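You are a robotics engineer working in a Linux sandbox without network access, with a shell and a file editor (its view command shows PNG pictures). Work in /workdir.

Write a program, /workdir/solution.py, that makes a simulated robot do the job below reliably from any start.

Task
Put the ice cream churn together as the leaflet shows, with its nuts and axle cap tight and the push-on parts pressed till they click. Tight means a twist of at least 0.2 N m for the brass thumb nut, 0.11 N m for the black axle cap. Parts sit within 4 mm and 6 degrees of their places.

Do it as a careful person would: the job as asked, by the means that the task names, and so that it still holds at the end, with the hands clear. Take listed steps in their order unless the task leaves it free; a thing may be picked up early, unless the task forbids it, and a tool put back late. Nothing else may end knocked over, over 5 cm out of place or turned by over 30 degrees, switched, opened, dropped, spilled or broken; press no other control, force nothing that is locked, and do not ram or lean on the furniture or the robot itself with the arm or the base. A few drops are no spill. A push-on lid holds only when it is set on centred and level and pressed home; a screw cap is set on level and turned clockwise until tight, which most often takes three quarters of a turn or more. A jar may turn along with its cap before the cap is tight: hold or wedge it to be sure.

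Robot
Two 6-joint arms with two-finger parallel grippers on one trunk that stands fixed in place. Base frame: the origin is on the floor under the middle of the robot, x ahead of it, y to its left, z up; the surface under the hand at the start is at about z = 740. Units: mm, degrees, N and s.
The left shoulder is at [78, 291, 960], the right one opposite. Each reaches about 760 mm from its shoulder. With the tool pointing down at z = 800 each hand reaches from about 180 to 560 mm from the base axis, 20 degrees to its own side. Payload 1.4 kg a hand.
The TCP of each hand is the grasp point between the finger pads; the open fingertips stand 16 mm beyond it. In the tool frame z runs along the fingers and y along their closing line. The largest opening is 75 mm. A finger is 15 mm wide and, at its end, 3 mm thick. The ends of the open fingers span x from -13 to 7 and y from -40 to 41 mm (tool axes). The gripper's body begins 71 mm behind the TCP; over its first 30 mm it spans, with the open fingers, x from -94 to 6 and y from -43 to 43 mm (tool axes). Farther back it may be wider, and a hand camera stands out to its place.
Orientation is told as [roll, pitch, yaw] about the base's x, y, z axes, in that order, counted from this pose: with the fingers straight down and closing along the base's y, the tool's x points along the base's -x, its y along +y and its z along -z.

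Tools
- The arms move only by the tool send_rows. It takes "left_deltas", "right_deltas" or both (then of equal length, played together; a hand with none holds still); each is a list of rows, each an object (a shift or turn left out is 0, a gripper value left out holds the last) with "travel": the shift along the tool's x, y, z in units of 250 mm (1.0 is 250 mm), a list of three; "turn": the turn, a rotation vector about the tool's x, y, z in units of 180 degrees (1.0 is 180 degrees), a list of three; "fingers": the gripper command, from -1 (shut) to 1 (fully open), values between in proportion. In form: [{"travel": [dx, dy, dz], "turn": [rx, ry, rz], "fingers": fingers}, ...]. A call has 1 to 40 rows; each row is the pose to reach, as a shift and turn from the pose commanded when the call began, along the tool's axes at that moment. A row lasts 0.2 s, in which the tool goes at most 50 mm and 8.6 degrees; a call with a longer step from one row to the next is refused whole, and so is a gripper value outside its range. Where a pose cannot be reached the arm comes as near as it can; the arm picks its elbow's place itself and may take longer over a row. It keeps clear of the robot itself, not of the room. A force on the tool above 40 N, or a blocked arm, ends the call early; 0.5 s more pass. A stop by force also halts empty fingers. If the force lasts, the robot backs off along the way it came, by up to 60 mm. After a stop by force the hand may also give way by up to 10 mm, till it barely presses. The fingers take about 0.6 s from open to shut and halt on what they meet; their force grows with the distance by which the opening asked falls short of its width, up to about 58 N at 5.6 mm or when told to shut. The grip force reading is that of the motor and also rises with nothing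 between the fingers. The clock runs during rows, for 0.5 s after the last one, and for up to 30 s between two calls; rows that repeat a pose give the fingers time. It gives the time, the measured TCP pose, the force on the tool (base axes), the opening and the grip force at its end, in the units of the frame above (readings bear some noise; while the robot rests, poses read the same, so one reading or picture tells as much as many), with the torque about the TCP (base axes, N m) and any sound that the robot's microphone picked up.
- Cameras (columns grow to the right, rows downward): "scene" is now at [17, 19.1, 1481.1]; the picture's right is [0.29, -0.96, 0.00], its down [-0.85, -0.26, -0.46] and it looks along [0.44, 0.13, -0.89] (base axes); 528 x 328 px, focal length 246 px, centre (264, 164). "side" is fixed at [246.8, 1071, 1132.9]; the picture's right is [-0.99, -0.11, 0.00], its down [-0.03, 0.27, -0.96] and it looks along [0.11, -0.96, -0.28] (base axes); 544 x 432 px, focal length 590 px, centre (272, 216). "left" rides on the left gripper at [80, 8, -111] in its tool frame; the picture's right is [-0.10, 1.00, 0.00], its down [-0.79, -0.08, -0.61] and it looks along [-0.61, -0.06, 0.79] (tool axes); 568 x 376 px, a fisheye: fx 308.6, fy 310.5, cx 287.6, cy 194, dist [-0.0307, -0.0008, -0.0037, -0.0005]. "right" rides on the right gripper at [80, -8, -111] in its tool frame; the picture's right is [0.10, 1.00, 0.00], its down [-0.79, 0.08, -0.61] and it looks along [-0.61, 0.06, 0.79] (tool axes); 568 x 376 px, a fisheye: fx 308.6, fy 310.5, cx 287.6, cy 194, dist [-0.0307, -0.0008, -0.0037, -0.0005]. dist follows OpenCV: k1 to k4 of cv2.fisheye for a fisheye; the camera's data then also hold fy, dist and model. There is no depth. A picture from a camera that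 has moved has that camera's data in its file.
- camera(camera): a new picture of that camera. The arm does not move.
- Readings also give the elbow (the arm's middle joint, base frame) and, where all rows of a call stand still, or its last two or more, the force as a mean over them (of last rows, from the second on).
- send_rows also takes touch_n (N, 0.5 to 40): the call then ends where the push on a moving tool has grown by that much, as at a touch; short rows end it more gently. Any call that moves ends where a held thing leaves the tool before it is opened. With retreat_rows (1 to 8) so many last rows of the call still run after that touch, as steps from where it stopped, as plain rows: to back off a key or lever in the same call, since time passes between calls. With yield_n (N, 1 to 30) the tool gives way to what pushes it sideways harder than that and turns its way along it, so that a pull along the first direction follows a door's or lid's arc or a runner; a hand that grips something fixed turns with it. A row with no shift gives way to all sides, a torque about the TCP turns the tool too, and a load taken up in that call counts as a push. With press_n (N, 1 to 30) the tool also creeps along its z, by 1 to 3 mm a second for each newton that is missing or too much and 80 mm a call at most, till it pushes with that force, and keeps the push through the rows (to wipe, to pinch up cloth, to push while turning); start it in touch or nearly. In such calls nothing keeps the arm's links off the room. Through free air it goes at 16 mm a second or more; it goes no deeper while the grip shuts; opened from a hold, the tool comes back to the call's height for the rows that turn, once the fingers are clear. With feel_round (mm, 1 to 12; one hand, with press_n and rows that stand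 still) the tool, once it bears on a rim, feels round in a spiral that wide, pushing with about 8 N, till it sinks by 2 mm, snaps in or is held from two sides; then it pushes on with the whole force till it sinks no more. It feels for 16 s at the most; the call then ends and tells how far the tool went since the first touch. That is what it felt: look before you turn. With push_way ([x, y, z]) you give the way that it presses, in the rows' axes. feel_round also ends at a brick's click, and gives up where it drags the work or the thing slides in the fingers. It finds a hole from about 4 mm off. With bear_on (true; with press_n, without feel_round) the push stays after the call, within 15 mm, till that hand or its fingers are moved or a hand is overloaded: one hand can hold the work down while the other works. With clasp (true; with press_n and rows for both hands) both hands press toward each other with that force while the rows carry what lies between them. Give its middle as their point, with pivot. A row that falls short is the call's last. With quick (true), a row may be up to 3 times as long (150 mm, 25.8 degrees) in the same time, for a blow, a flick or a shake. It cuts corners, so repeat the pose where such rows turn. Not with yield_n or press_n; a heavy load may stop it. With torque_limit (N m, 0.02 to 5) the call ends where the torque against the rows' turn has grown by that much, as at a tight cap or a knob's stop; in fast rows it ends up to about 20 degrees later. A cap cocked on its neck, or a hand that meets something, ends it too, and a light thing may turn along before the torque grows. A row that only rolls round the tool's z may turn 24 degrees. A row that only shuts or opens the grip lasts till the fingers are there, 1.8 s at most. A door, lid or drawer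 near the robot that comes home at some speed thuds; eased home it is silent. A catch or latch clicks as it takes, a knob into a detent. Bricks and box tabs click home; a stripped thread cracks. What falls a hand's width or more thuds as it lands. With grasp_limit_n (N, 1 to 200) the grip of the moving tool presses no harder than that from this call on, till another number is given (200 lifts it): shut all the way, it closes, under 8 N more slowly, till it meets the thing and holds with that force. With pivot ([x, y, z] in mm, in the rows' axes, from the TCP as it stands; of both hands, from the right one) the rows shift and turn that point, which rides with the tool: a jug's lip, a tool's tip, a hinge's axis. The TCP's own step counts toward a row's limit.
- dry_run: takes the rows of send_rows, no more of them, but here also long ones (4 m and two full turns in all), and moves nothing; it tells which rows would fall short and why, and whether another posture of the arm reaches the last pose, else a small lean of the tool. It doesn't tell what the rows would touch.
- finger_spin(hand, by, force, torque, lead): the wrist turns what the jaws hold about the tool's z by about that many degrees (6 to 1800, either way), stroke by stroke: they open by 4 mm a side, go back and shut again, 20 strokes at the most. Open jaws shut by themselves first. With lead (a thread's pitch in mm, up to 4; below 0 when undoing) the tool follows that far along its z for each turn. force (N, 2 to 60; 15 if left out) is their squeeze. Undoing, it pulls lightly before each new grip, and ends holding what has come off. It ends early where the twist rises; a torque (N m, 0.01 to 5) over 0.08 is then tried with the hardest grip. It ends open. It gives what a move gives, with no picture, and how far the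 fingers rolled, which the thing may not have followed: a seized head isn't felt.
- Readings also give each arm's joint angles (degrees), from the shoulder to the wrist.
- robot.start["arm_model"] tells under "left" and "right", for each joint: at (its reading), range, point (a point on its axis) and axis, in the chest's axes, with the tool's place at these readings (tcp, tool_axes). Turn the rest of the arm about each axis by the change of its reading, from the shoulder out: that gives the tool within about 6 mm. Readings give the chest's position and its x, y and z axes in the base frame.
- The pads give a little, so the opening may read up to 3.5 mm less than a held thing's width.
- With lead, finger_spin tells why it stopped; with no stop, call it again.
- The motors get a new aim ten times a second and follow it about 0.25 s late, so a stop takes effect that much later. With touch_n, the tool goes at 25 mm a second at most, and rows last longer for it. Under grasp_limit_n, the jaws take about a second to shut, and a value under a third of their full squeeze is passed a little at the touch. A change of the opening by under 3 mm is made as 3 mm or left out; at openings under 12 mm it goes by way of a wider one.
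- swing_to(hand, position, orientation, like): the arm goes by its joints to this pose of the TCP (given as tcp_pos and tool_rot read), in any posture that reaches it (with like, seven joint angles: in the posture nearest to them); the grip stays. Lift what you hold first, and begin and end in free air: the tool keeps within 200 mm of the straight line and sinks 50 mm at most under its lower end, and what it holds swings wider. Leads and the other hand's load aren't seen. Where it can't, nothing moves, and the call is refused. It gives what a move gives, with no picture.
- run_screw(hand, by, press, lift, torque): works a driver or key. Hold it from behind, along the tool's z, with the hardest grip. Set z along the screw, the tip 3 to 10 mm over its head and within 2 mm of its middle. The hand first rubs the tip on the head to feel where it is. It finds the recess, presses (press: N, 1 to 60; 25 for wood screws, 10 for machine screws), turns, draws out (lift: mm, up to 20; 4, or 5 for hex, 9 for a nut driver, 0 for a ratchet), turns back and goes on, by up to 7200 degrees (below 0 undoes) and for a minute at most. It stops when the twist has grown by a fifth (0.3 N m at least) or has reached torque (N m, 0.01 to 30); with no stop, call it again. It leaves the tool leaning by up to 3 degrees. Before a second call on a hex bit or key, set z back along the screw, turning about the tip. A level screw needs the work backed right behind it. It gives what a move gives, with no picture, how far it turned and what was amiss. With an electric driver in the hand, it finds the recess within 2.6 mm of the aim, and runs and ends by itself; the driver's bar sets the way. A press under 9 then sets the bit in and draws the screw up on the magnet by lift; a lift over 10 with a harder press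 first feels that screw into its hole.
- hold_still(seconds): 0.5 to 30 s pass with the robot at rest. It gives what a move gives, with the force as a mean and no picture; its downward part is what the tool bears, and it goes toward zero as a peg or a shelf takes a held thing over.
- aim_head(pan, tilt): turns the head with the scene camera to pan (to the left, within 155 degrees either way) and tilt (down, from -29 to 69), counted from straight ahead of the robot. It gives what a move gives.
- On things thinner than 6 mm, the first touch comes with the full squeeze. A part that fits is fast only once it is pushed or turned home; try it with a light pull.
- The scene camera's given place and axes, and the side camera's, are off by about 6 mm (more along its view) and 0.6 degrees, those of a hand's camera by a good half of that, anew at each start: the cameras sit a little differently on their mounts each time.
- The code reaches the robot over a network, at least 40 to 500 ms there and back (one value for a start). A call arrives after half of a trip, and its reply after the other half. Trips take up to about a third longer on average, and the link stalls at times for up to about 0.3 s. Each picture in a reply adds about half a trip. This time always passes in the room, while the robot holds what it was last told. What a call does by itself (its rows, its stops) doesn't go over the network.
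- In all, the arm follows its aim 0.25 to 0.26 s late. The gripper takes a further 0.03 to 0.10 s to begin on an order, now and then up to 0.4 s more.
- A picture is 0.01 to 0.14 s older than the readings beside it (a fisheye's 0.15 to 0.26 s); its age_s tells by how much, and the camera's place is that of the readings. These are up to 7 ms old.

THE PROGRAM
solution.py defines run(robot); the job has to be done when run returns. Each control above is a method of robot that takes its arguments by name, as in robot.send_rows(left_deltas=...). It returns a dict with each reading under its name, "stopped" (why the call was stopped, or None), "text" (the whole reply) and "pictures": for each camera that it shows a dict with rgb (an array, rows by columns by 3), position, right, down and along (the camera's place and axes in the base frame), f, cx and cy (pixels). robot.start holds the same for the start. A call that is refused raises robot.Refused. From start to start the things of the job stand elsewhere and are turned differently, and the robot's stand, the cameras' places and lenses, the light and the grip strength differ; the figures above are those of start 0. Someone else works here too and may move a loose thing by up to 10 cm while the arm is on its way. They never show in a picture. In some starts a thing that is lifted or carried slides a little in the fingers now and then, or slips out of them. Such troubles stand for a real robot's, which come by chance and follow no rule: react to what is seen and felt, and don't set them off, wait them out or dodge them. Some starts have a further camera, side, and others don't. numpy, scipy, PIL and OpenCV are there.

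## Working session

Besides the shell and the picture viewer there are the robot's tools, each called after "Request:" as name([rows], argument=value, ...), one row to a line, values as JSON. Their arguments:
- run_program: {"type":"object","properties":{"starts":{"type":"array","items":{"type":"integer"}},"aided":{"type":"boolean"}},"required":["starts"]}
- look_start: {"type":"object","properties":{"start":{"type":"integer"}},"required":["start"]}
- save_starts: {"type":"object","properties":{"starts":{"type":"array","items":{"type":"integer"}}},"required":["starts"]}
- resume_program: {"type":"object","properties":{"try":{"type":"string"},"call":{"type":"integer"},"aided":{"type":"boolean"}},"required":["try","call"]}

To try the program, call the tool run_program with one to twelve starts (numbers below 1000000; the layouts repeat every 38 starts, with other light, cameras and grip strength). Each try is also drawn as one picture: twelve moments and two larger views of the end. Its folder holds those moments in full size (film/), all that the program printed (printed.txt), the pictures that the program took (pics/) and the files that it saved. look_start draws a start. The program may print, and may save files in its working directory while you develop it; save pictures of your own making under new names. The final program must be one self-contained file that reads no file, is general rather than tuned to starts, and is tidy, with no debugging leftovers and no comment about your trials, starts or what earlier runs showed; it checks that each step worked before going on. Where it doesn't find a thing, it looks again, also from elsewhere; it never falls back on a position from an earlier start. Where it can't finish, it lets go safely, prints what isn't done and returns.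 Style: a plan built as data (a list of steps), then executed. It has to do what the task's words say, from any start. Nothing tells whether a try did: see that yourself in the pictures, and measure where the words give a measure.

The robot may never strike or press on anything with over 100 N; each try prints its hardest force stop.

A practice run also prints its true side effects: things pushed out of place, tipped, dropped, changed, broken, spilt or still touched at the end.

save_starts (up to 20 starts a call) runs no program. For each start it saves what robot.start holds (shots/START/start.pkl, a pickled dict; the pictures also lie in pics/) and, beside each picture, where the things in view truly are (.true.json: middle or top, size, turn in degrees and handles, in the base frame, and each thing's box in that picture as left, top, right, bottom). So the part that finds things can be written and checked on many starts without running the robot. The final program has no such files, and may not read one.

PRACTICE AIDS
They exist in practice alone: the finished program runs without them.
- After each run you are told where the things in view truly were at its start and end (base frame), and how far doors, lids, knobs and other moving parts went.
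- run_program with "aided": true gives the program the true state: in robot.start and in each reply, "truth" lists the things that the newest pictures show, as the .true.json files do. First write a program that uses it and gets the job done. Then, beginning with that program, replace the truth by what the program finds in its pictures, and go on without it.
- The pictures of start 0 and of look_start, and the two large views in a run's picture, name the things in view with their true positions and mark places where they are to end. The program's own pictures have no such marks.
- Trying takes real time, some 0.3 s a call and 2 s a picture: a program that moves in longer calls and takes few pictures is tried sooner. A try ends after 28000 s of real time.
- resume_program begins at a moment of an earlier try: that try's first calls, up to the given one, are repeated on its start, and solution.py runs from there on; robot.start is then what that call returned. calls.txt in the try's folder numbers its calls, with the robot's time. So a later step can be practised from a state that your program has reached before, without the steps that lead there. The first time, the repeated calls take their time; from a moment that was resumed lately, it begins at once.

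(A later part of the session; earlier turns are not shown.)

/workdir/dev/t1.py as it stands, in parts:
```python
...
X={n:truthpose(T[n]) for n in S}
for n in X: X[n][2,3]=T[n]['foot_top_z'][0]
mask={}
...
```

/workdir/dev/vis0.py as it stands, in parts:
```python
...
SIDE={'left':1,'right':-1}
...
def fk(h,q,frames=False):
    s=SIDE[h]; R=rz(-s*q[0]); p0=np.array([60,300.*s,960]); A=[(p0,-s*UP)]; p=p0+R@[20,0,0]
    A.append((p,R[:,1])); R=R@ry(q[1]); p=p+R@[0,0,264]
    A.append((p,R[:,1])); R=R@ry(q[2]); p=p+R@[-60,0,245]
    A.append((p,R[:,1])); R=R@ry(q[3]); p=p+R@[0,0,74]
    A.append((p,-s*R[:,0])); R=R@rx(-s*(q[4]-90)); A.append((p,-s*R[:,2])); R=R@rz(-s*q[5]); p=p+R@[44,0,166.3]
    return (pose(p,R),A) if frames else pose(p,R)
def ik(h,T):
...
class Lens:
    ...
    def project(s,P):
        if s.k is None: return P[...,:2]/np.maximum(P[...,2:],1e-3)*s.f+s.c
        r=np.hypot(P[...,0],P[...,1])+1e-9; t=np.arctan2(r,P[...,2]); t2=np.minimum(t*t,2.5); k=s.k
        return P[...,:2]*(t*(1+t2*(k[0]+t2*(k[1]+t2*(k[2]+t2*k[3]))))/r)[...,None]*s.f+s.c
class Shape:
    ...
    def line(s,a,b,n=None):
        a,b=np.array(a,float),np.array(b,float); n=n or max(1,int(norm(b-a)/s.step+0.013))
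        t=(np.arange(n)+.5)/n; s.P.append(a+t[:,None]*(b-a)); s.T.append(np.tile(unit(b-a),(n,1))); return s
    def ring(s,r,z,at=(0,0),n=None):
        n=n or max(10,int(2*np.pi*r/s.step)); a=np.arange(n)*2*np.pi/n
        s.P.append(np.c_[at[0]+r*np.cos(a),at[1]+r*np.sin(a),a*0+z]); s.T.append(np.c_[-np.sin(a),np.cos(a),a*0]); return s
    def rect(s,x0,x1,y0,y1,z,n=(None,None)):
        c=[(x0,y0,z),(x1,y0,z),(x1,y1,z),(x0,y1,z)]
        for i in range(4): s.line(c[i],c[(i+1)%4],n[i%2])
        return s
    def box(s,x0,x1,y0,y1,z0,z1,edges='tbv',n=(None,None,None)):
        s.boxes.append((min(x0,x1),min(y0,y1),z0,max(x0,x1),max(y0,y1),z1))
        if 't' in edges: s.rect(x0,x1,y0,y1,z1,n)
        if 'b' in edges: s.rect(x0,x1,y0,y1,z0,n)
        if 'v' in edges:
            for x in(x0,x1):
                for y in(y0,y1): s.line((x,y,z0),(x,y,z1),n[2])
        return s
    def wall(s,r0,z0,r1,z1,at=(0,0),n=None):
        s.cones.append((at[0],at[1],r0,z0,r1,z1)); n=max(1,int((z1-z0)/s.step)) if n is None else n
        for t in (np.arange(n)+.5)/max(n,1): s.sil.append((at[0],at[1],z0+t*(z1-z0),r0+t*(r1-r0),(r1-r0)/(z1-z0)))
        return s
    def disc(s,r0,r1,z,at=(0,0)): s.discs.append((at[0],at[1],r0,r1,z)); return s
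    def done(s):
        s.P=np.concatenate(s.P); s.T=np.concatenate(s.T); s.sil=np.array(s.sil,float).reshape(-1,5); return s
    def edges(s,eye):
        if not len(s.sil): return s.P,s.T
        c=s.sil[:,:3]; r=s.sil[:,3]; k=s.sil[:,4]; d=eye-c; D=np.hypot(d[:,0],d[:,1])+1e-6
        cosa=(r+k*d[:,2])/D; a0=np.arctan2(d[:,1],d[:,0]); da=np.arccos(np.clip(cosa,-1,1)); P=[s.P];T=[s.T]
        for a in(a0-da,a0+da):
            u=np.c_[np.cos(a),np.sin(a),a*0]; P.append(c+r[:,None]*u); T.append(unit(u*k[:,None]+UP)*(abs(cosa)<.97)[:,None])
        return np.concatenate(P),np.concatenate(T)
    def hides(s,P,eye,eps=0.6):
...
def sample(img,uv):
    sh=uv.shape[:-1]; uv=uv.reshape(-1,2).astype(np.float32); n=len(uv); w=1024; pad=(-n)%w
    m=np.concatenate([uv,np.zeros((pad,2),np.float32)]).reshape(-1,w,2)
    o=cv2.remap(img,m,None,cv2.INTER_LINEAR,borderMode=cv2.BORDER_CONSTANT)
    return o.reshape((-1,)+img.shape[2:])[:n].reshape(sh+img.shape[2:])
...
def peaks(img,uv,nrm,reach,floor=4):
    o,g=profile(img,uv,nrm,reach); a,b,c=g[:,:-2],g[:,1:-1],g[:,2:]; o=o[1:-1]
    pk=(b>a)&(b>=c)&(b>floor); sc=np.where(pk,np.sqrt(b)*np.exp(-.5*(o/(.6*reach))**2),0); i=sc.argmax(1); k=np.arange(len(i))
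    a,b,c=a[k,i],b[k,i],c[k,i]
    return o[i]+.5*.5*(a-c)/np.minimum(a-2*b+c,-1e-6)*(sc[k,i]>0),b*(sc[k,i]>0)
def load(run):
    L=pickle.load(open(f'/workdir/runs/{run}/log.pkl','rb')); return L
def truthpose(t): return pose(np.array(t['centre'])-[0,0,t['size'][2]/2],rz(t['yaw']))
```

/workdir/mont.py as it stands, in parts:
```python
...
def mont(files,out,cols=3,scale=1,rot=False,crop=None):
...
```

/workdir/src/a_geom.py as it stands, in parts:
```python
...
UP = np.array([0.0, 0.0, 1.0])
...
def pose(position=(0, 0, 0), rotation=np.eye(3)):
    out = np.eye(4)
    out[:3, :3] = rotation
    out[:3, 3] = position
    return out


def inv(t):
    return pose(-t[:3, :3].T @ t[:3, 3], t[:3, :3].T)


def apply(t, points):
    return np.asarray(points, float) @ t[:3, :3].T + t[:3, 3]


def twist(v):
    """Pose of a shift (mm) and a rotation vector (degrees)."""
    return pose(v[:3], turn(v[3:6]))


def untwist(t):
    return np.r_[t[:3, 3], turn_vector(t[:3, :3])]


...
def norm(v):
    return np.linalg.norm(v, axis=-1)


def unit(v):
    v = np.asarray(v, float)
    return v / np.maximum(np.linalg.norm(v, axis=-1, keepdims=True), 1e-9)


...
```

```bash
cd /workdir/dev && cat > t2.py <<'E'
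from vis0 import *
from scipy.optimize import least_squares
def grav(h,q):
    T,A=fk(h,q,True); P=[a[0] for a in A]
    m=[(1.2,(P[1]+P[2])/2,1),(1.0,(P[2]+P[3])/2,2),(.45,P[3]*.3+P[4]*.7,3),(.4,apply(T,[-44,0,-140]),4),(.6,apply(T,[-40,0,-80]),5)]
    return np.array([sum(np.cross(c-A[j][0],[0,0,-9.81*k])@A[j][1] for k,c,l in m if l>=j) for j in range(6)])/1000
for run in ('008_start5','008_start2','008_start24'):
  D=pickle.load(open(f'/workdir/runs/{run}/poses.pkl','rb'))
  for h in SIDE:
    d=[e for e in D if e['h']==h]
    for i,e in enumerate(d): e['q']=ik(h,e['tool']); e['g']=grav(h,e['q']); e['L']=np.linalg.cholesky(np.linalg.inv(np.linalg.inv(e['H'])*30+np.diag([1]*3+[.03]*3))).T; e['s']=np.sign(e['q']-d[i-1]['q'])
    M=twist(np.mean([untwist(e['M']) for e in d],0)); d=[e for e in d if e['inl']>.6 and e['n']>90]
    def model(x,e): return pose([60,300*SIDE[h],960])@twist(x[12:18])@pose([-60,-300*SIDE[h],-960])@fk(h,e['q']+x[:6]+x[18:24]*e['g']+x[24:30]*e['s']+x[30:36]*(e['q']-[0,20,90,70,90,0])/57)@twist(x[6:12])@M
    print(run,h,len(d),untwist(M))
    for name,idx in [('q+m',np.r_[:12]),('q+m+g',np.r_[:12,19:23]),('q+m+base',np.r_[:17]),('q+m+g+s',np.r_[:12,19:23,24:30]),('q+m+g+scale',np.r_[:12,19:23,30:36]),('all',np.r_[:17,19:23,24:36])]:
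        def full(y): x=np.zeros(36); x[idx]=y; return x
        f=lambda y: np.r_[np.concatenate([e['L']@untwist(inv(e['cam2'])@model(full(y),e)) for e in d]),y*.2]
        r=least_squares(f,np.zeros(len(idx)),loss='soft_l1',max_nfev=15)
        print('  ',name,round(r.cost),r.x)
E
time python3 t2.py
```

```text
008_start5 left 47 [  79.85    7.39 -111.23  -28.41  -31.4    91.77]
   q+m 221 [ 0.71 -2.43  3.7  -5.05  1.82 -2.4   3.73  2.87 -5.63  0.1  -0.59  0.24]
   q+m+g 179 [ 0.6  -4.68  6.35 -4.65  1.78 -2.31  2.52  2.43 -2.62  0.11 -0.47  0.42  0.23 -0.53  0.86  1.81]
   q+m+base 73 [  0.36   0.04   0.46  -4.18   1.51  -2.31   2.27   1.95  -2.82  -0.1   -0.31   0.71 -14.88  -4.    -1.37  -0.02  -0.57]
   q+m+g+s 173 [ 0.62 -4.89  6.18 -4.59  1.78 -2.32  2.8   2.54 -2.17  0.07 -0.42  0.36  0.25 -0.5   0.84  2.14  0.14  0.07  0.09  0.02  0.09 -0.11]
   q+m+g+scale 137 [ 0.76 -3.91  4.13 -4.31  1.66 -2.08  3.25  1.81 -1.92 -0.08 -0.49  0.61  0.14 -0.13  0.76  1.47  1.03  1.74  0.94  1.1   0.09  0.06]
   all 59 [  0.38  -1.81   0.9   -3.73   1.51  -2.26   1.93   1.73  -1.22  -0.13  -0.23   0.82 -14.46  -3.83  -2.58  -0.11  -0.49   0.19  -0.13   0.19   0.47  -0.16   0.05   0.    -0.04  -0.    -0.04   0.18
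  -0.81   0.16   0.02   0.    -0.05]
008_start5 right 47 [  79.49   -7.21 -111.45  -30.54  -27.74   81.11]
   q+m 145 [-0.35  1.7  -1.68  1.79 -0.39 -0.58 -1.02  1.39  2.6  -0.24  0.19 -1.7 ]
   q+m+g 138 [-0.39  2.23 -1.69  2.36 -0.38 -0.49 -0.59  1.69  5.17 -0.23  0.05 -1.82 -0.06 -0.14  0.66  0.2 ]
   q+m+base 76 [-0.24  1.    0.57  1.2  -0.93 -0.68 -1.55  0.96  2.54 -0.2  -0.02 -1.45  6.63  1.84 -1.72 -0.17 -1.31]
   q+m+g+s 112 [-0.42  2.06 -1.62  2.4  -0.37 -0.52 -1.42  1.62  5.84 -0.26  0.03 -1.8  -0.05 -0.14  0.71 -1.23 -0.25 -0.09 -0.09 -0.01 -0.15  0.01]
   q+m+g+scale 110 [ 0.07 -2.26  2.05  2.18 -0.39 -0.67 -1.27  1.12  4.45 -0.31 -0.09 -1.58  0.54 -0.87  1.48 -5.5  -0.78 -4.48 -0.05  0.64 -3.33 -0.01]
   all 62 [-0.33 -0.07  1.52  1.41 -0.92 -0.74 -1.88  0.86  6.82 -0.25 -0.04 -1.44  5.27  1.53  1.01 -0.2  -1.18  0.13 -0.28  0.87 -1.7  -0.15 -0.12 -0.03  0.01 -0.04 -0.03  0.06 -0.72  0.04  0.24 -1.37 -0.03]
008_start2 left 45 [  79.81    7.38 -111.2   -28.45  -31.37   91.73]
   q+m 338 [ 0.04  3.18 -3.98  5.67 -0.94  0.18  1.67 -1.17 -4.5  -0.42  0.31  0.7 ]
   q+m+g 258 [ 0.22  5.88 -7.52  6.7  -0.85 -0.1   3.52 -0.21 -0.64 -0.45  0.23  0.27 -0.26  0.36  0.44 -2.82]
   q+m+base 131 [ 0.21  1.95 -0.36  5.16  0.31 -0.34  2.08  0.32 -6.3   0.02  0.1   0.1  17.   -0.38 -4.45 -0.48 -1.81]
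   q+m+g+s 238 [ 0.11  6.12 -7.4   6.7  -0.93 -0.17  3.38 -0.11 -1.53 -0.45  0.15  0.26 -0.27  0.32  0.33 -3.51 -0.31  0.03  0.01 -0.06 -0.21  0.01]
   q+m+g+scale 195 [-0.03  4.74 -6.71  7.39 -0.69 -0.35  2.2   0.44  1.11 -0.15  0.28  0.02 -0.07  0.03 -0.19 -2.46 -1.83 -1.7  -0.34 -1.67 -1.34 -0.23]
   all 114 [ 0.11  5.85 -2.46  5.45  0.21 -0.43  2.35  0.45  1.88 -0.07  0.23  0.09 15.17 -1.07  1.06 -0.45 -2.15 -0.45  0.25  0.49  1.48 -0.11  0.01  0.07  0.04 -0.02 -0.09  0.15  2.58 -0.5  -0.87 -0.46  0.03]
008_start2 right 47 [  79.43   -7.17 -111.46  -30.57  -27.73   81.05]
   q+m 89 [-0.21  0.19  0.21 -0.69 -1.13 -2.62 -2.48 -3.87 -2.72  0.11  0.11  0.04]
   q+m+g 84 [-0.29 -0.97  0.85 -0.51 -1.25 -2.67 -2.82 -3.91  1.76  0.18  0.24  0.03  0.05 -0.11  0.65  1.3 ]
   q+m+base 61 [-0.41  0.45  0.68 -0.9  -1.4  -2.8  -2.76 -4.48 -1.94  0.01  0.02  0.15 -1.29  2.04 -1.45 -0.2  -1.03]
   q+m+g+s 77 [-0.24 -0.81  0.64 -0.44 -1.18 -2.67 -2.77 -4.01  1.54  0.09  0.16  0.06  0.04 -0.08  0.56  1.38 -0.11 -0.04 -0.03 -0.02  0.   -0.02]
   q+m+g+scale 77 [-0.21 -4.37  2.97 -0.37 -1.23 -2.67 -3.07 -4.02  2.37  0.16  0.19  0.07  0.49 -0.55  0.92  0.04 -0.12 -2.55  0.21  0.08 -0.82  0.05]
   all 46 [-0.6  -0.9   2.28 -1.   -1.4  -2.81 -2.55 -4.38  2.23  0.01  0.01  0.11 -1.02  2.26  1.46 -0.12 -1.02  0.12 -0.27  1.05  1.65 -0.14 -0.08 -0.05 -0.01 -0.03 -0.03  0.31 -0.22  0.36  0.62  0.22  0.02]
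008_start24 left 48 [  79.87    7.38 -111.16  -28.47  -31.36   91.8 ]
   q+m 140 [ 0.38  0.08 -0.22  0.66  0.66 -0.61 -1.65 -0.39 -1.31 -0.72  0.02  0.91]
   q+m+g 138 [ 0.41  0.25 -0.02  0.57  0.7  -0.61 -1.54 -0.35 -1.91 -0.73 -0.04  0.88 -0.01 -0.04  0.09 -1.23]
   q+m+base 49 [-0.09  1.11  0.49  0.14  1.19 -1.45 -1.63  1.19 -3.63 -0.29 -0.14  0.5   2.57 -5.96 -1.62  0.05 -1.39]
   q+m+g+s 123 [ 0.33  0.59 -0.05  0.65  0.68 -0.64 -1.39 -0.34 -2.12 -0.72 -0.04  0.91 -0.03 -0.06 -0.   -0.78 -0.21  0.04 -0.02 -0.06 -0.01 -0.03]
   q+m+g+scale 112 [ 0.21 -4.23  1.76  1.21  0.72 -0.62 -1.93 -0.37  0.51 -0.64 -0.05  0.91  0.58 -0.52  0.32 -2.25 -0.74 -3.6   0.46 -0.07 -1.59 -0.08]
   all 34 [-0.12 -0.65  2.27  0.28  1.19 -1.48 -1.24  1.18 -0.94 -0.27 -0.1   0.54  4.97 -6.39 -1.18  0.07 -1.29  0.13 -0.28  0.8   2.49 -0.16 -0.01 -0.01 -0.04 -0.01 -0.06  0.39 -0.11  0.27  0.42  0.83 -0.01]
008_start24 right 47 [  79.42   -7.17 -111.49  -30.6   -27.74   81.13]
   q+m 141 [-0.43  1.05 -0.91  0.9  -0.29  0.17  1.29 -1.67 -7.47  0.08  0.23  1.44]
   q+m+g 133 [-0.47  0.19 -0.61  1.28 -0.32  0.15  1.02 -1.69 -2.73  0.06  0.33  1.43  0.03 -0.09  0.73  1.27]
   q+m+base 103 [-0.28  1.4   0.38  0.38 -0.71  0.23  1.15 -1.82 -7.16  0.09  0.17  1.63  2.8  -0.12 -0.77 -0.06 -1.54]
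   q+m+g+s 118 [-0.53  0.22 -0.7   1.5  -0.33  0.16  0.9  -1.6  -1.85  0.06  0.3   1.37  0.03 -0.11  0.71  0.85 -0.18  0.01  0.   -0.05 -0.04  0.  ]
   q+m+g+scale 124 [-0.2  -3.19  2.05  1.19 -0.28  0.11  0.74 -1.94 -3.35  0.02  0.3   1.58  0.48 -0.62  1.32 -0.53 -0.43 -3.04  0.28  0.6  -1.07  0.1 ]
   all 83 [-0.4   0.34  1.7   0.17 -0.69  0.25  0.89 -1.74 -0.26  0.09  0.27  1.59  2.29 -0.51  5.38 -0.03 -1.46  0.09 -0.23  1.35  1.46 -0.15 -0.08 -0.04 -0.01 -0.03  0.    0.14 -0.06  0.42  0.73 -0.16  0.07]
real	1m4.769s
user	1m11.216s
sys	0m0.092s
```

```bash
cd /workdir/dev && cat > t3.py <<'E'
from vis0 import *
sys.path.insert(0,'/workdir'); from mont import mont
V=[]
for run in ('008_start5','008_start2','008_start24'):
    C=[e for e in load(run) if e['kind']=='cam' and e['c'] in SIDE and not e['tag']]; D=pickle.load(open(f'/workdir/runs/{run}/poses.pkl','rb'))
    T={t['name']:t for e in C for t in e['truth']}
    m={h:cv2.erode(np.pad((np.percentile([e['pic']['rgb'].max(2) for e in C if e['c']==h],60,axis=0)>85)[1:-1,1:-1],1).astype(np.uint8),np.ones((5,5))).astype(np.float32) for h in SIDE}
    V+=[(e['pic'],d['cam2'],T,m[e['c']]) for e,d in zip(C,D)]
def crop(pic,cam,c,R,mask,N=300):
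    z=unit(c-cam[:3,3]); x=unit(np.cross(z,UP)); y=np.cross(z,x); g=np.linspace(-R,R,N)
    P=c+g[None,:,None]*x+g[:,None,None]*y; uv=Lens(pic).project(apply(inv(cam),P)).astype(np.float32)
    return cv2.remap(pic['rgb'],uv,None,cv2.INTER_CUBIC),cv2.remap(mask,uv,None,cv2.INTER_LINEAR)[N//6:-N//6,N//4:-N//4].mean(),z
ims=[]
for name,R in eval(sys.argv[1]):
    l=[]
    for pic,cam,T,m in V:
        c=np.array(T[name]['centre']); im,ok,z=crop(pic,cam,c,R,m,30); l.append((norm(c-cam[:3,3])*(1+abs(z[2])**2*1.5)+1e4*(ok<.99),pic,cam,c,m))
    l.sort(key=lambda a:a[0]); ims+=[(255*(crop(p,cam,c,R,m)[0]/255)**.8).astype(np.uint8) for _,p,cam,c,m in l[:6]]
mont(ims,'/workdir/v/a.png',6,1)
E
python3 t3.py "[('white dasher',80),('green crank',50),('large yellow gear',30),('red crank grip',28),('black axle cap',20)]"
```

```text
(no output)
```

View /workdir/v/a.png

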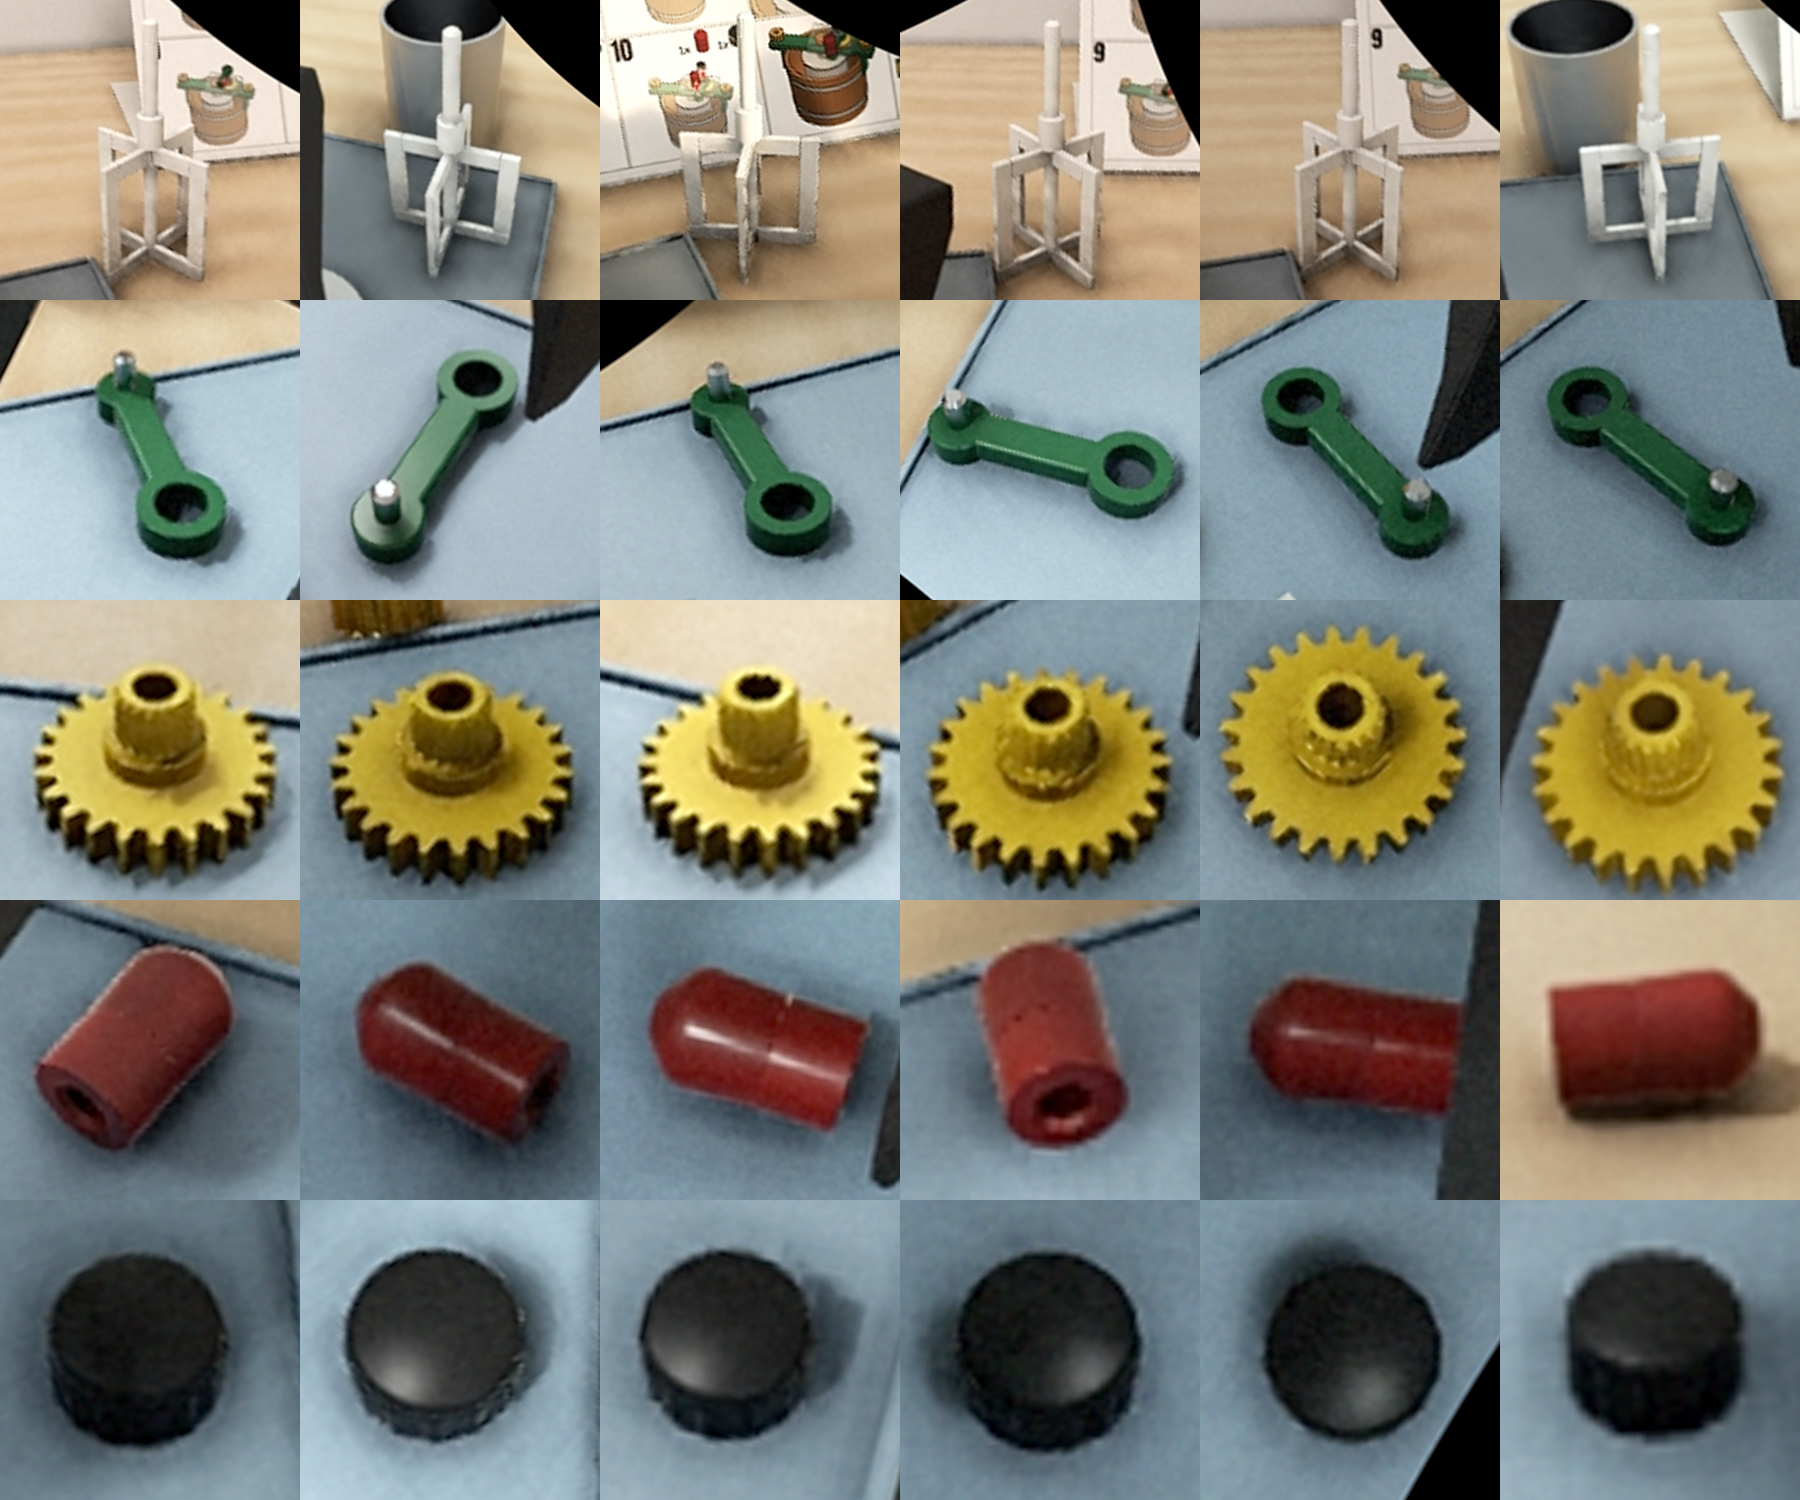

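```bash
cd /workdir/dev && python3 t3.py "[('wooden churn pail',125),('green gear bridge',110),('can lid',55),('brass thumb nut',22),('clear gear cover',60)]"
```

```text
(no output)
```

View /workdir/v/a.png

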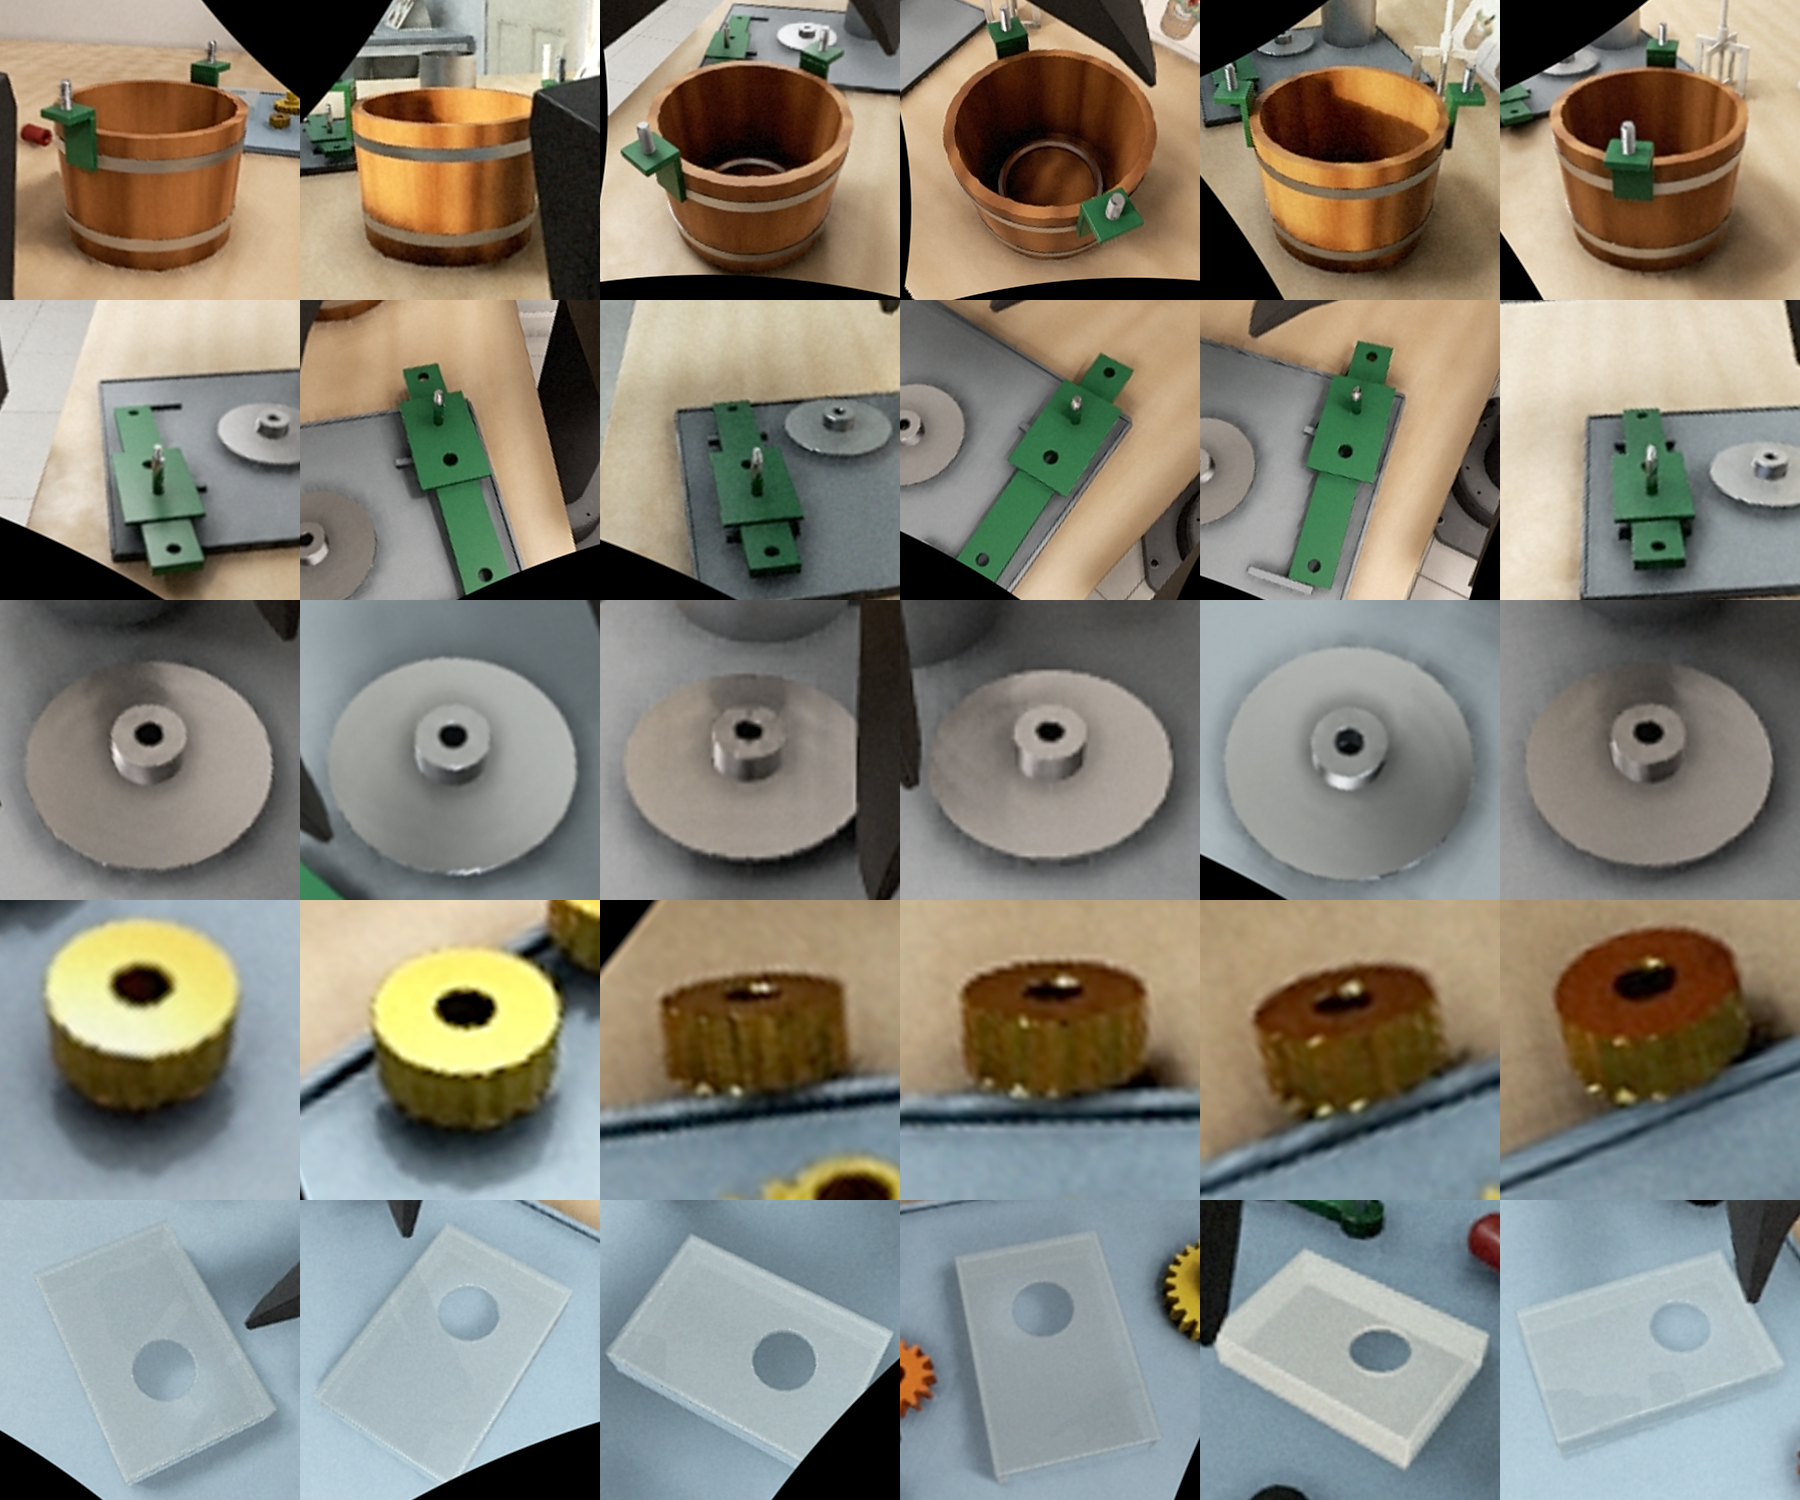

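```bash
cd /workdir/dev && cat > shapes0.py <<'E'
from vis0 import *
def cyl(s,r,z0,z1,at=(0,0),bore=0,bottom=True,top=True):
    s.wall(r,z0,r,z1,at).disc(bore,r,z1,at)
    if top: s.ring(r,z1,at)
    if bottom: s.ring(r,z0,at)
    if bore: s.ring(bore,z1,at).wall(bore+.1,z0,bore+.1,z1,at,0)
    return s
def pail(r0=70,r1=78,h=115,ri=70,a0=16,a1=26,b0=89,b1=99,hp=.8,ringo=49,ringi=44,ringz=16,bw=14,bx0=78,bx1=102,bx2=82,bz1=129,bz0=124,bzl=85,sx=90,sr=4,sz=147):
    s=Shape(6); R=lambda z: r0+(r1-r0)*z/h
    s.ring(r0,0).ring(r1,h).ring(ri,h).wall(r0,0,r1,h).wall(r0-8,0,ri+.1,h,n=0).disc(ri,r1,h).disc(0,r0-1,8)
    for z in(a0,a1,b0,b1): s.ring(R(z)+hp,z)
    s.ring(ringo,ringz).ring(ringi,ringz); s.step=3
    for k in(-1,1):
        s.box(k*bx0,k*bx1,-bw,bw,bz0,bz1,'tv').box(k*bx0,k*bx2,-bw,bw,bzl,bz0,'bv').line((k*bx1,-bw,bz0),(k*bx1,bw,bz0))
        cyl(s,sr,bz1,sz,(k*sx,0),top=False)
    return s
def can(r=42,ri=39.5,h=100): return Shape(5).ring(r,h).ring(ri,h).ring(r,0).wall(r,0,r,h).disc(ri,r,h).disc(0,r,3)
def lid(r=45,z=8,k=13,zk=22,b=4.6): s=Shape(4).ring(r,z).disc(0,r,z); s.step=2.5; return cyl(s,k,z,zk,bore=b)
def bridge(L=103,w=15,h=8,x0=-20,x1=64,pw=27,ph=12,pz=8,hx=90,hr=4.7,cr=6,cx=0,ax=36,ar=4,az=46):
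    s=Shape(3); s.box(-L,L,-w,w,0,h).box(x0,x1,-pw,pw,pz,ph); s.ring(hr,h,(hx,0)).ring(hr,h,(-hx,0)).ring(cr,ph,(cx,0)); return cyl(s,ar,ph,az,(ax,0),top=False)
def dasher(R=37,ri=29,t=1.5,h=74,hi=67,lo=7,cr=7,cz=90,sr=4,top=136):
    s=Shape(4)
    for k in(-1,1):
        for b in ((k*ri,k*R,0,h),(k*4,k*ri,hi,h),(k*4,k*ri,0,lo)):
            e='tbv' if b[2]==0 and b[3]==h else 'tb'
            s.box(b[0],b[1],-t,t,b[2],b[3],e).box(-t,t,b[0],b[1],b[2],b[3],e)
    cyl(s,cr,h,cz); cyl(s,sr,cz,top,top=False,bottom=False); return s.wall(sr,lo,sr,hi)
def big(r=22,h=8,r2=10,h2=14,r3=8,h3=26,r4=7,h4=28,b=4.3):
    s=Shape(2); s.wall(r,0,r,h,n=0).disc(0,r,h); cyl(s,r2,h,h2); cyl(s,r3,h2,h3,top=False,bottom=False); return s.ring(r4,h4).ring(b,h4)
def small(b=4,h=10): return Shape(2).ring(b,h).disc(0,12,h).wall(12,0,12,10,n=0)
def nut(r=13.5,h=15,b=4.5,z0=0): return cyl(Shape(2.5),r,z0,h,bore=b)
def cap(r=12,h=14): return cyl(Shape(2.5),r,0,h)
def cover(a=45,b=30,h=19,x=14,r=12): return Shape(3).box(-a,a,-b,b,0,h).ring(r,h,(x,0))
def crank(y0=28.5,r0=14,b=8.3,h0=10,y1=-31.5,r1=11,h1=10,w=7,ha=9,pr=4,pz=23):
    s=Shape(2.5); cyl(s,r0,0,h0,(0,y0),b); cyl(s,r1,0,h1,(0,y1)); cyl(s,pr,h1,pz,(0,y1),top=False); s.box(-w,w,y1+9,y0-12,0,ha,'')
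    for x in(-w,w):
        for z in(0,ha): s.line((x,y1+10,z),(x,y0-13,z))
    return s
def grip(r0=11,r1=12,z1=31,r2=6,z2=38,b=5): return Shape(2.5).ring(r0,0).ring(b,0).disc(0,r0,0).wall(r0,0,r1,z1).wall(r1,z1,r2,z2).disc(0,r2,z2).ring(r2,z2)
def board(a=120,b=150,h=11): return Shape(8).box(-a,a,-b,b,0,7.5,'b').rect(-a,a,-b,b,h)
F={'wooden churn pail':pail,'cream can':can,'can lid':lid,'green gear bridge':bridge,'white dasher':dasher,'large yellow gear':big,'small orange gear':small,'brass thumb nut':nut,'black axle cap':cap,'clear gear cover':cover,'green crank':crank,'blue gear board':board,'grey can board':board}
import inspect
def defaults(f): return {k:float(v.default) for k,v in inspect.signature(f).parameters.items()}
E
cat > ba.py <<'E'
from shapes0 import *
sys.path.insert(0,'/workdir'); from mont import mont
import os
def grav(h,q):
    T,A=fk(h,q,True); P=[a[0] for a in A]
    m=[(1.2,(P[1]+P[2])/2,1),(1.0,(P[2]+P[3])/2,2),(.45,P[3]*.3+P[4]*.7,3),(.4,apply(T,[-44,0,-140]),4),(.6,apply(T,[-40,0,-80]),5)]
    return np.array([sum(np.cross(c-A[j][0],[0,0,-9.81*k])@A[j][1] for k,c,l in m if l>=j) for j in range(6)])/1000
run=sys.argv[1]
C=[e for e in load(run) if e['kind']=='cam' and e['c'] in SIDE and not e['tag']]; D=pickle.load(open(f'/workdir/runs/{run}/poses.pkl','rb'))
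T={}
for e in C:
    for t in e['truth']:
        if t['name'] in F and t['tilt']<6 and not any(n==t['name'] and norm(np.subtract(c,t['centre']))<5 for n,c in T): T[(t['name'],tuple(t['centre']))]=t
O=[dict(n=t['name'],X0=truthpose(t),x=np.zeros(6),tilt=t['tilt']) for t in T.values()]
for o,t in zip(O,T.values()):
    if not t['tilt']: o['X0'][2,3]=t['foot_top_z'][0]
SP={f:defaults(f) for f in set(F.values())}
mask={h:cv2.erode(np.pad((np.percentile([e['pic']['rgb'].max(2) for e in C if e['c']==h],60,axis=0)>85)[1:-1,1:-1],1).astype(np.uint8),np.ones((9,9))).astype(np.float32) for h in SIDE}
val={};sig={}
for i,o in enumerate(O): val['o',i]=np.zeros(6); sig['o',i]=np.array([.4,.4,.1,.05,.05,.4]) if not o['tilt'] else np.array([3,3,3,4,4,.5])
for f,p in SP.items(): val['s',f]=np.zeros(len(p)); sig['s',f]=np.ones(len(p))*3
for i,d in enumerate(D): val['v',i]=np.zeros(6); sig['v',i]=np.array([20]*3+[5]*3.)
for h in SIDE: val['l',h]=np.zeros(5); sig['l',h]=np.array([2,2,2,2,1.])*float(os.environ.get('LS',1))
off={};n=0
for k in val: off[k]=np.arange(n,n+len(val[k])); n+=len(val[k])
def mk(f,v): return f(**{k:a+b for (k,a),b in zip(SP[f].items(),v)}).done()
def lens(pic,v): l=Lens(pic); l.f=l.f+v[:2]; l.c=l.c+v[2:4]; l.k=np.array(l.k)+[v[4]*.01,0,0,0]; return l
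IM=[cv2.GaussianBlur(e['pic']['rgb'].astype(np.float32),(0,0),0.5) for e in C]
for reach in(5,4,4,3,3,2,2,1.5,1.5):
    S={f:mk(f,val['s',f]) for f in SP}; dS={f:[mk(f,val['s',f]+1e-4*v) for v in np.eye(len(SP[f]))] for f in SP}
    X=[o['X0']@twist(val['o',i]) for i,o in enumerate(O)]
    H=np.zeros((n,n)); g=np.zeros(n); res=[]; ims=[]
    for j,(e,d) in enumerate(zip(C,D)):
        h=e['c']; cam=d['cam2']@twist(val['v',j]); ln=lens(e['pic'],val['l',h]); eye=cam[:3,3]; im=cv2.resize(e['pic']['rgb'],None,fx=3,fy=3,interpolation=cv2.INTER_CUBIC) if reach==1.5 else None
        for i,o in enumerate(O):
            f=F[o['n']]; le=apply(inv(X[i]),eye); P,Tn=S[f].edges(le); W=apply(X[i],P); A=inv(cam)@X[i]; Pc=apply(A,P); uv=ln.project(Pc)
            k=np.flatnonzero((norm(Tn)>0)&(sample(mask[h],uv)>.99))
            for i2,o2 in enumerate(O):
                if len(k): k=k[~S[F[o2['n']]].hides(apply(inv(X[i2]),W[k]),apply(inv(X[i2]),eye))]
            if len(k)<4: continue
            P,Tn,Pc,uv=P[k],Tn[k],Pc[k],uv[k]
            G=np.stack([(ln.project(Pc+.01*v)-uv)/.01 for v in np.eye(3)],2); t=unit(np.einsum('nij,nj->ni',G,Tn@A[:3,:3].T)); nr=np.c_[-t[:,1],t[:,0]]
            gc=np.einsum('ni,nij->nj',nr,G); go=gc@A[:3,:3]; r,st=peaks(IM[j],uv,nr,reach)
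            Js=[]
            for s2 in dS[f]:
                P2=s2.edges(le)[0]; Js.append(((P2[k]-P)*go).sum(1)/1e-4 if len(P2)==len(W) else 0*r)
            J=np.c_[-gc,-np.cross(Pc,gc)*np.pi/180,go,np.cross(P,go)*np.pi/180,np.array(Js).T,np.array([((lens(e['pic'],val['l',h]+.01*v).project(Pc)-uv)*nr).sum(1)/.01 for v in np.eye(5)]).T]
            idx=np.r_[off['v',j],off['o',i],off['s',f],off['l',h]]; w=(st>0)*np.minimum(st/15,1)/(1+(r/(reach*.3))**2)/.5**2*(.3 if 'board' in o['n'] else 1)*np.minimum(1,(250/norm(Pc))**2)
            H[np.ix_(idx,idx)]+=J.T@(J*w[:,None]); g[idx]+=J.T@(w*r); res.append(r[st>0])
            if im is not None:
                for p,a,b in zip(uv,r,st): cv2.circle(im,(int(p[0]*3+1.5),int(p[1]*3+1.5)),1,(0,255,0) if b>0 and abs(a)<.7 else (255,0,255),-1)
        if im is not None and j%10==4: cv2.imwrite(f'/workdir/v/ba{j}.png',im[...,::-1])
    Hv=[H[np.ix_(off['v',j],off['v',j])].copy() for j in range(len(D))]
    for k in val: H[off[k],off[k]]+=1/sig[k]**2; g[off[k]]-=val[k]/sig[k]**2
    dx=np.linalg.solve(H,g)
    for k in val: val[k]+=dx[off[k]]*1.3
    print(reach,np.median(abs(np.concatenate(res))))
for f in sorted(SP,key=lambda f:f.__name__): print(f.__name__,','.join(f'{k}={a+b:.1f}' for (k,a),b in zip(SP[f].items(),val['s',f])))
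for h in SIDE: print(h,val['l',h])
for j,d in enumerate(D): d['cam2']=d['cam2']@twist(val['v',j]); d['H']=Hv[j]+np.eye(6)*1e-3
pickle.dump(D,open(f'/workdir/runs/{run}/poses2.pkl','wb'))
E
export OMP_NUM_THREADS=1; time (python3 ba.py 008_start5 >/tmp/o5 & python3 ba.py 008_start24 > /tmp/o24; wait); tail -16 /tmp/o5;  tail -16 /tmp/o24
```

```text
Traceback (most recent call last):
  File "/workdir/dev/ba.py", line 22, in <module>
    for i,d in enumerate(D): val['v',i]=np.zeros(6); sig['v',i]=np.array([20]*3+[5]*3.)
                                                                                ~~~^~~
TypeError: can't multiply sequence by non-int of type 'float'
Traceback (most recent call last):
  File "/workdir/dev/ba.py", line 22, in <module>
    for i,d in enumerate(D): val['v',i]=np.zeros(6); sig['v',i]=np.array([20]*3+[5]*3.)
                                                                                ~~~^~~
TypeError: can't multiply sequence by non-int of type 'float'

real	0m1.352s
user	0m2.328s
sys	0m0.272s
```

```bash
cd /workdir/dev && sed -i 's/\[5\]\*3\./[5.]*3/' ba.py; export OMP_NUM_THREADS=1; time (python3 ba.py 008_start5 >/tmp/o5 & python3 ba.py 008_start24 > /tmp/o24; wait); tail -16 /tmp/o5;  tail -16 /tmp/o24
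```

```text
1.5 0.2672584652900696
1.5 0.25557859241962433
big r=22.0,h=9.8,r2=9.9,h2=9.9,r3=7.7,h3=26.0,r4=5.4,h4=26.3,b=5.2
board a=118.5,b=147.3,h=9.5
bridge L=103.2,w=16.0,h=8.0,x0=-19.8,x1=63.9,pw=26.9,ph=11.9,pz=11.9,hx=90.1,hr=4.7,cr=6.0,cx=-0.0,ax=35.7,ar=3.4,az=46.0
can r=41.9,ri=39.0,h=99.0
cap r=11.6,h=11.5
cover a=45.1,b=30.0,h=17.6,x=14.2,r=11.9
crank y0=28.4,r0=13.9,b=8.3,h0=10.2,y1=-31.6,r1=10.9,h1=9.4,w=6.6,ha=9.5,pr=3.4,pz=23.0
dasher R=37.0,ri=27.2,t=1.9,h=70.4,hi=61.4,lo=7.9,cr=7.0,cz=87.6,sr=4.0,top=136.0
lid r=44.8,z=7.8,k=12.8,zk=20.7,b=5.0
nut r=13.3,h=14.3,b=4.1,z0=2.5
pail r0=70.4,r1=77.9,h=111.3,ri=69.7,a0=18.7,a1=28.6,b0=85.2,b1=95.2,hp=1.1,ringo=50.1,ringi=44.5,ringz=12.8,bw=13.8,bx0=76.7,bx1=101.8,bx2=81.8,bz1=129.0,bz0=123.8,bzl=83.8,sx=90.0,sr=3.8,sz=147.0
small b=4.0,h=9.6
left [ 0.28  0.04  0.38  0.08 -0.09]
right [ 0.22 -0.04  0.99  0.03 -0.11]
1.5 0.25052620470523834
1.5 0.2405174970626831
big r=22.0,h=9.9,r2=10.5,h2=9.9,r3=7.7,h3=26.0,r4=4.2,h4=27.2,b=4.2
board a=118.7,b=148.1,h=9.1
bridge L=103.2,w=16.1,h=7.0,x0=-19.7,x1=64.0,pw=26.9,ph=11.0,pz=11.0,hx=90.2,hr=4.5,cr=6.0,cx=0.0,ax=36.2,ar=3.8,az=46.0
can r=38.9,ri=38.8,h=99.7
cap r=11.6,h=11.9
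cover a=44.7,b=30.0,h=17.3,x=13.9,r=11.8
crank y0=28.4,r0=13.9,b=8.4,h0=10.2,y1=-31.5,r1=10.9,h1=9.1,w=7.4,ha=8.3,pr=3.0,pz=23.0
dasher R=37.2,ri=27.0,t=2.0,h=70.8,hi=61.6,lo=7.9,cr=7.1,cz=88.1,sr=4.1,top=136.0
lid r=44.9,z=7.6,k=12.8,zk=20.5,b=4.8
nut r=13.3,h=14.3,b=4.2,z0=3.6
pail r0=70.3,r1=77.9,h=111.3,ri=69.7,a0=18.5,a1=18.5,b0=85.1,b1=95.0,hp=1.0,ringo=50.4,ringi=44.5,ringz=12.9,bw=13.7,bx0=76.8,bx1=102.0,bx2=81.8,bz1=128.8,bz0=124.0,bzl=83.7,sx=90.0,sr=3.8,sz=147.0
small b=4.1,h=9.5
left [ 0.44  0.29  0.2   0.03 -0.11]
right [ 0.18 -0.14  0.76 -0.   -0.03]
real	0m35.651s
user	1m8.064s
sys	0m1.089s
```

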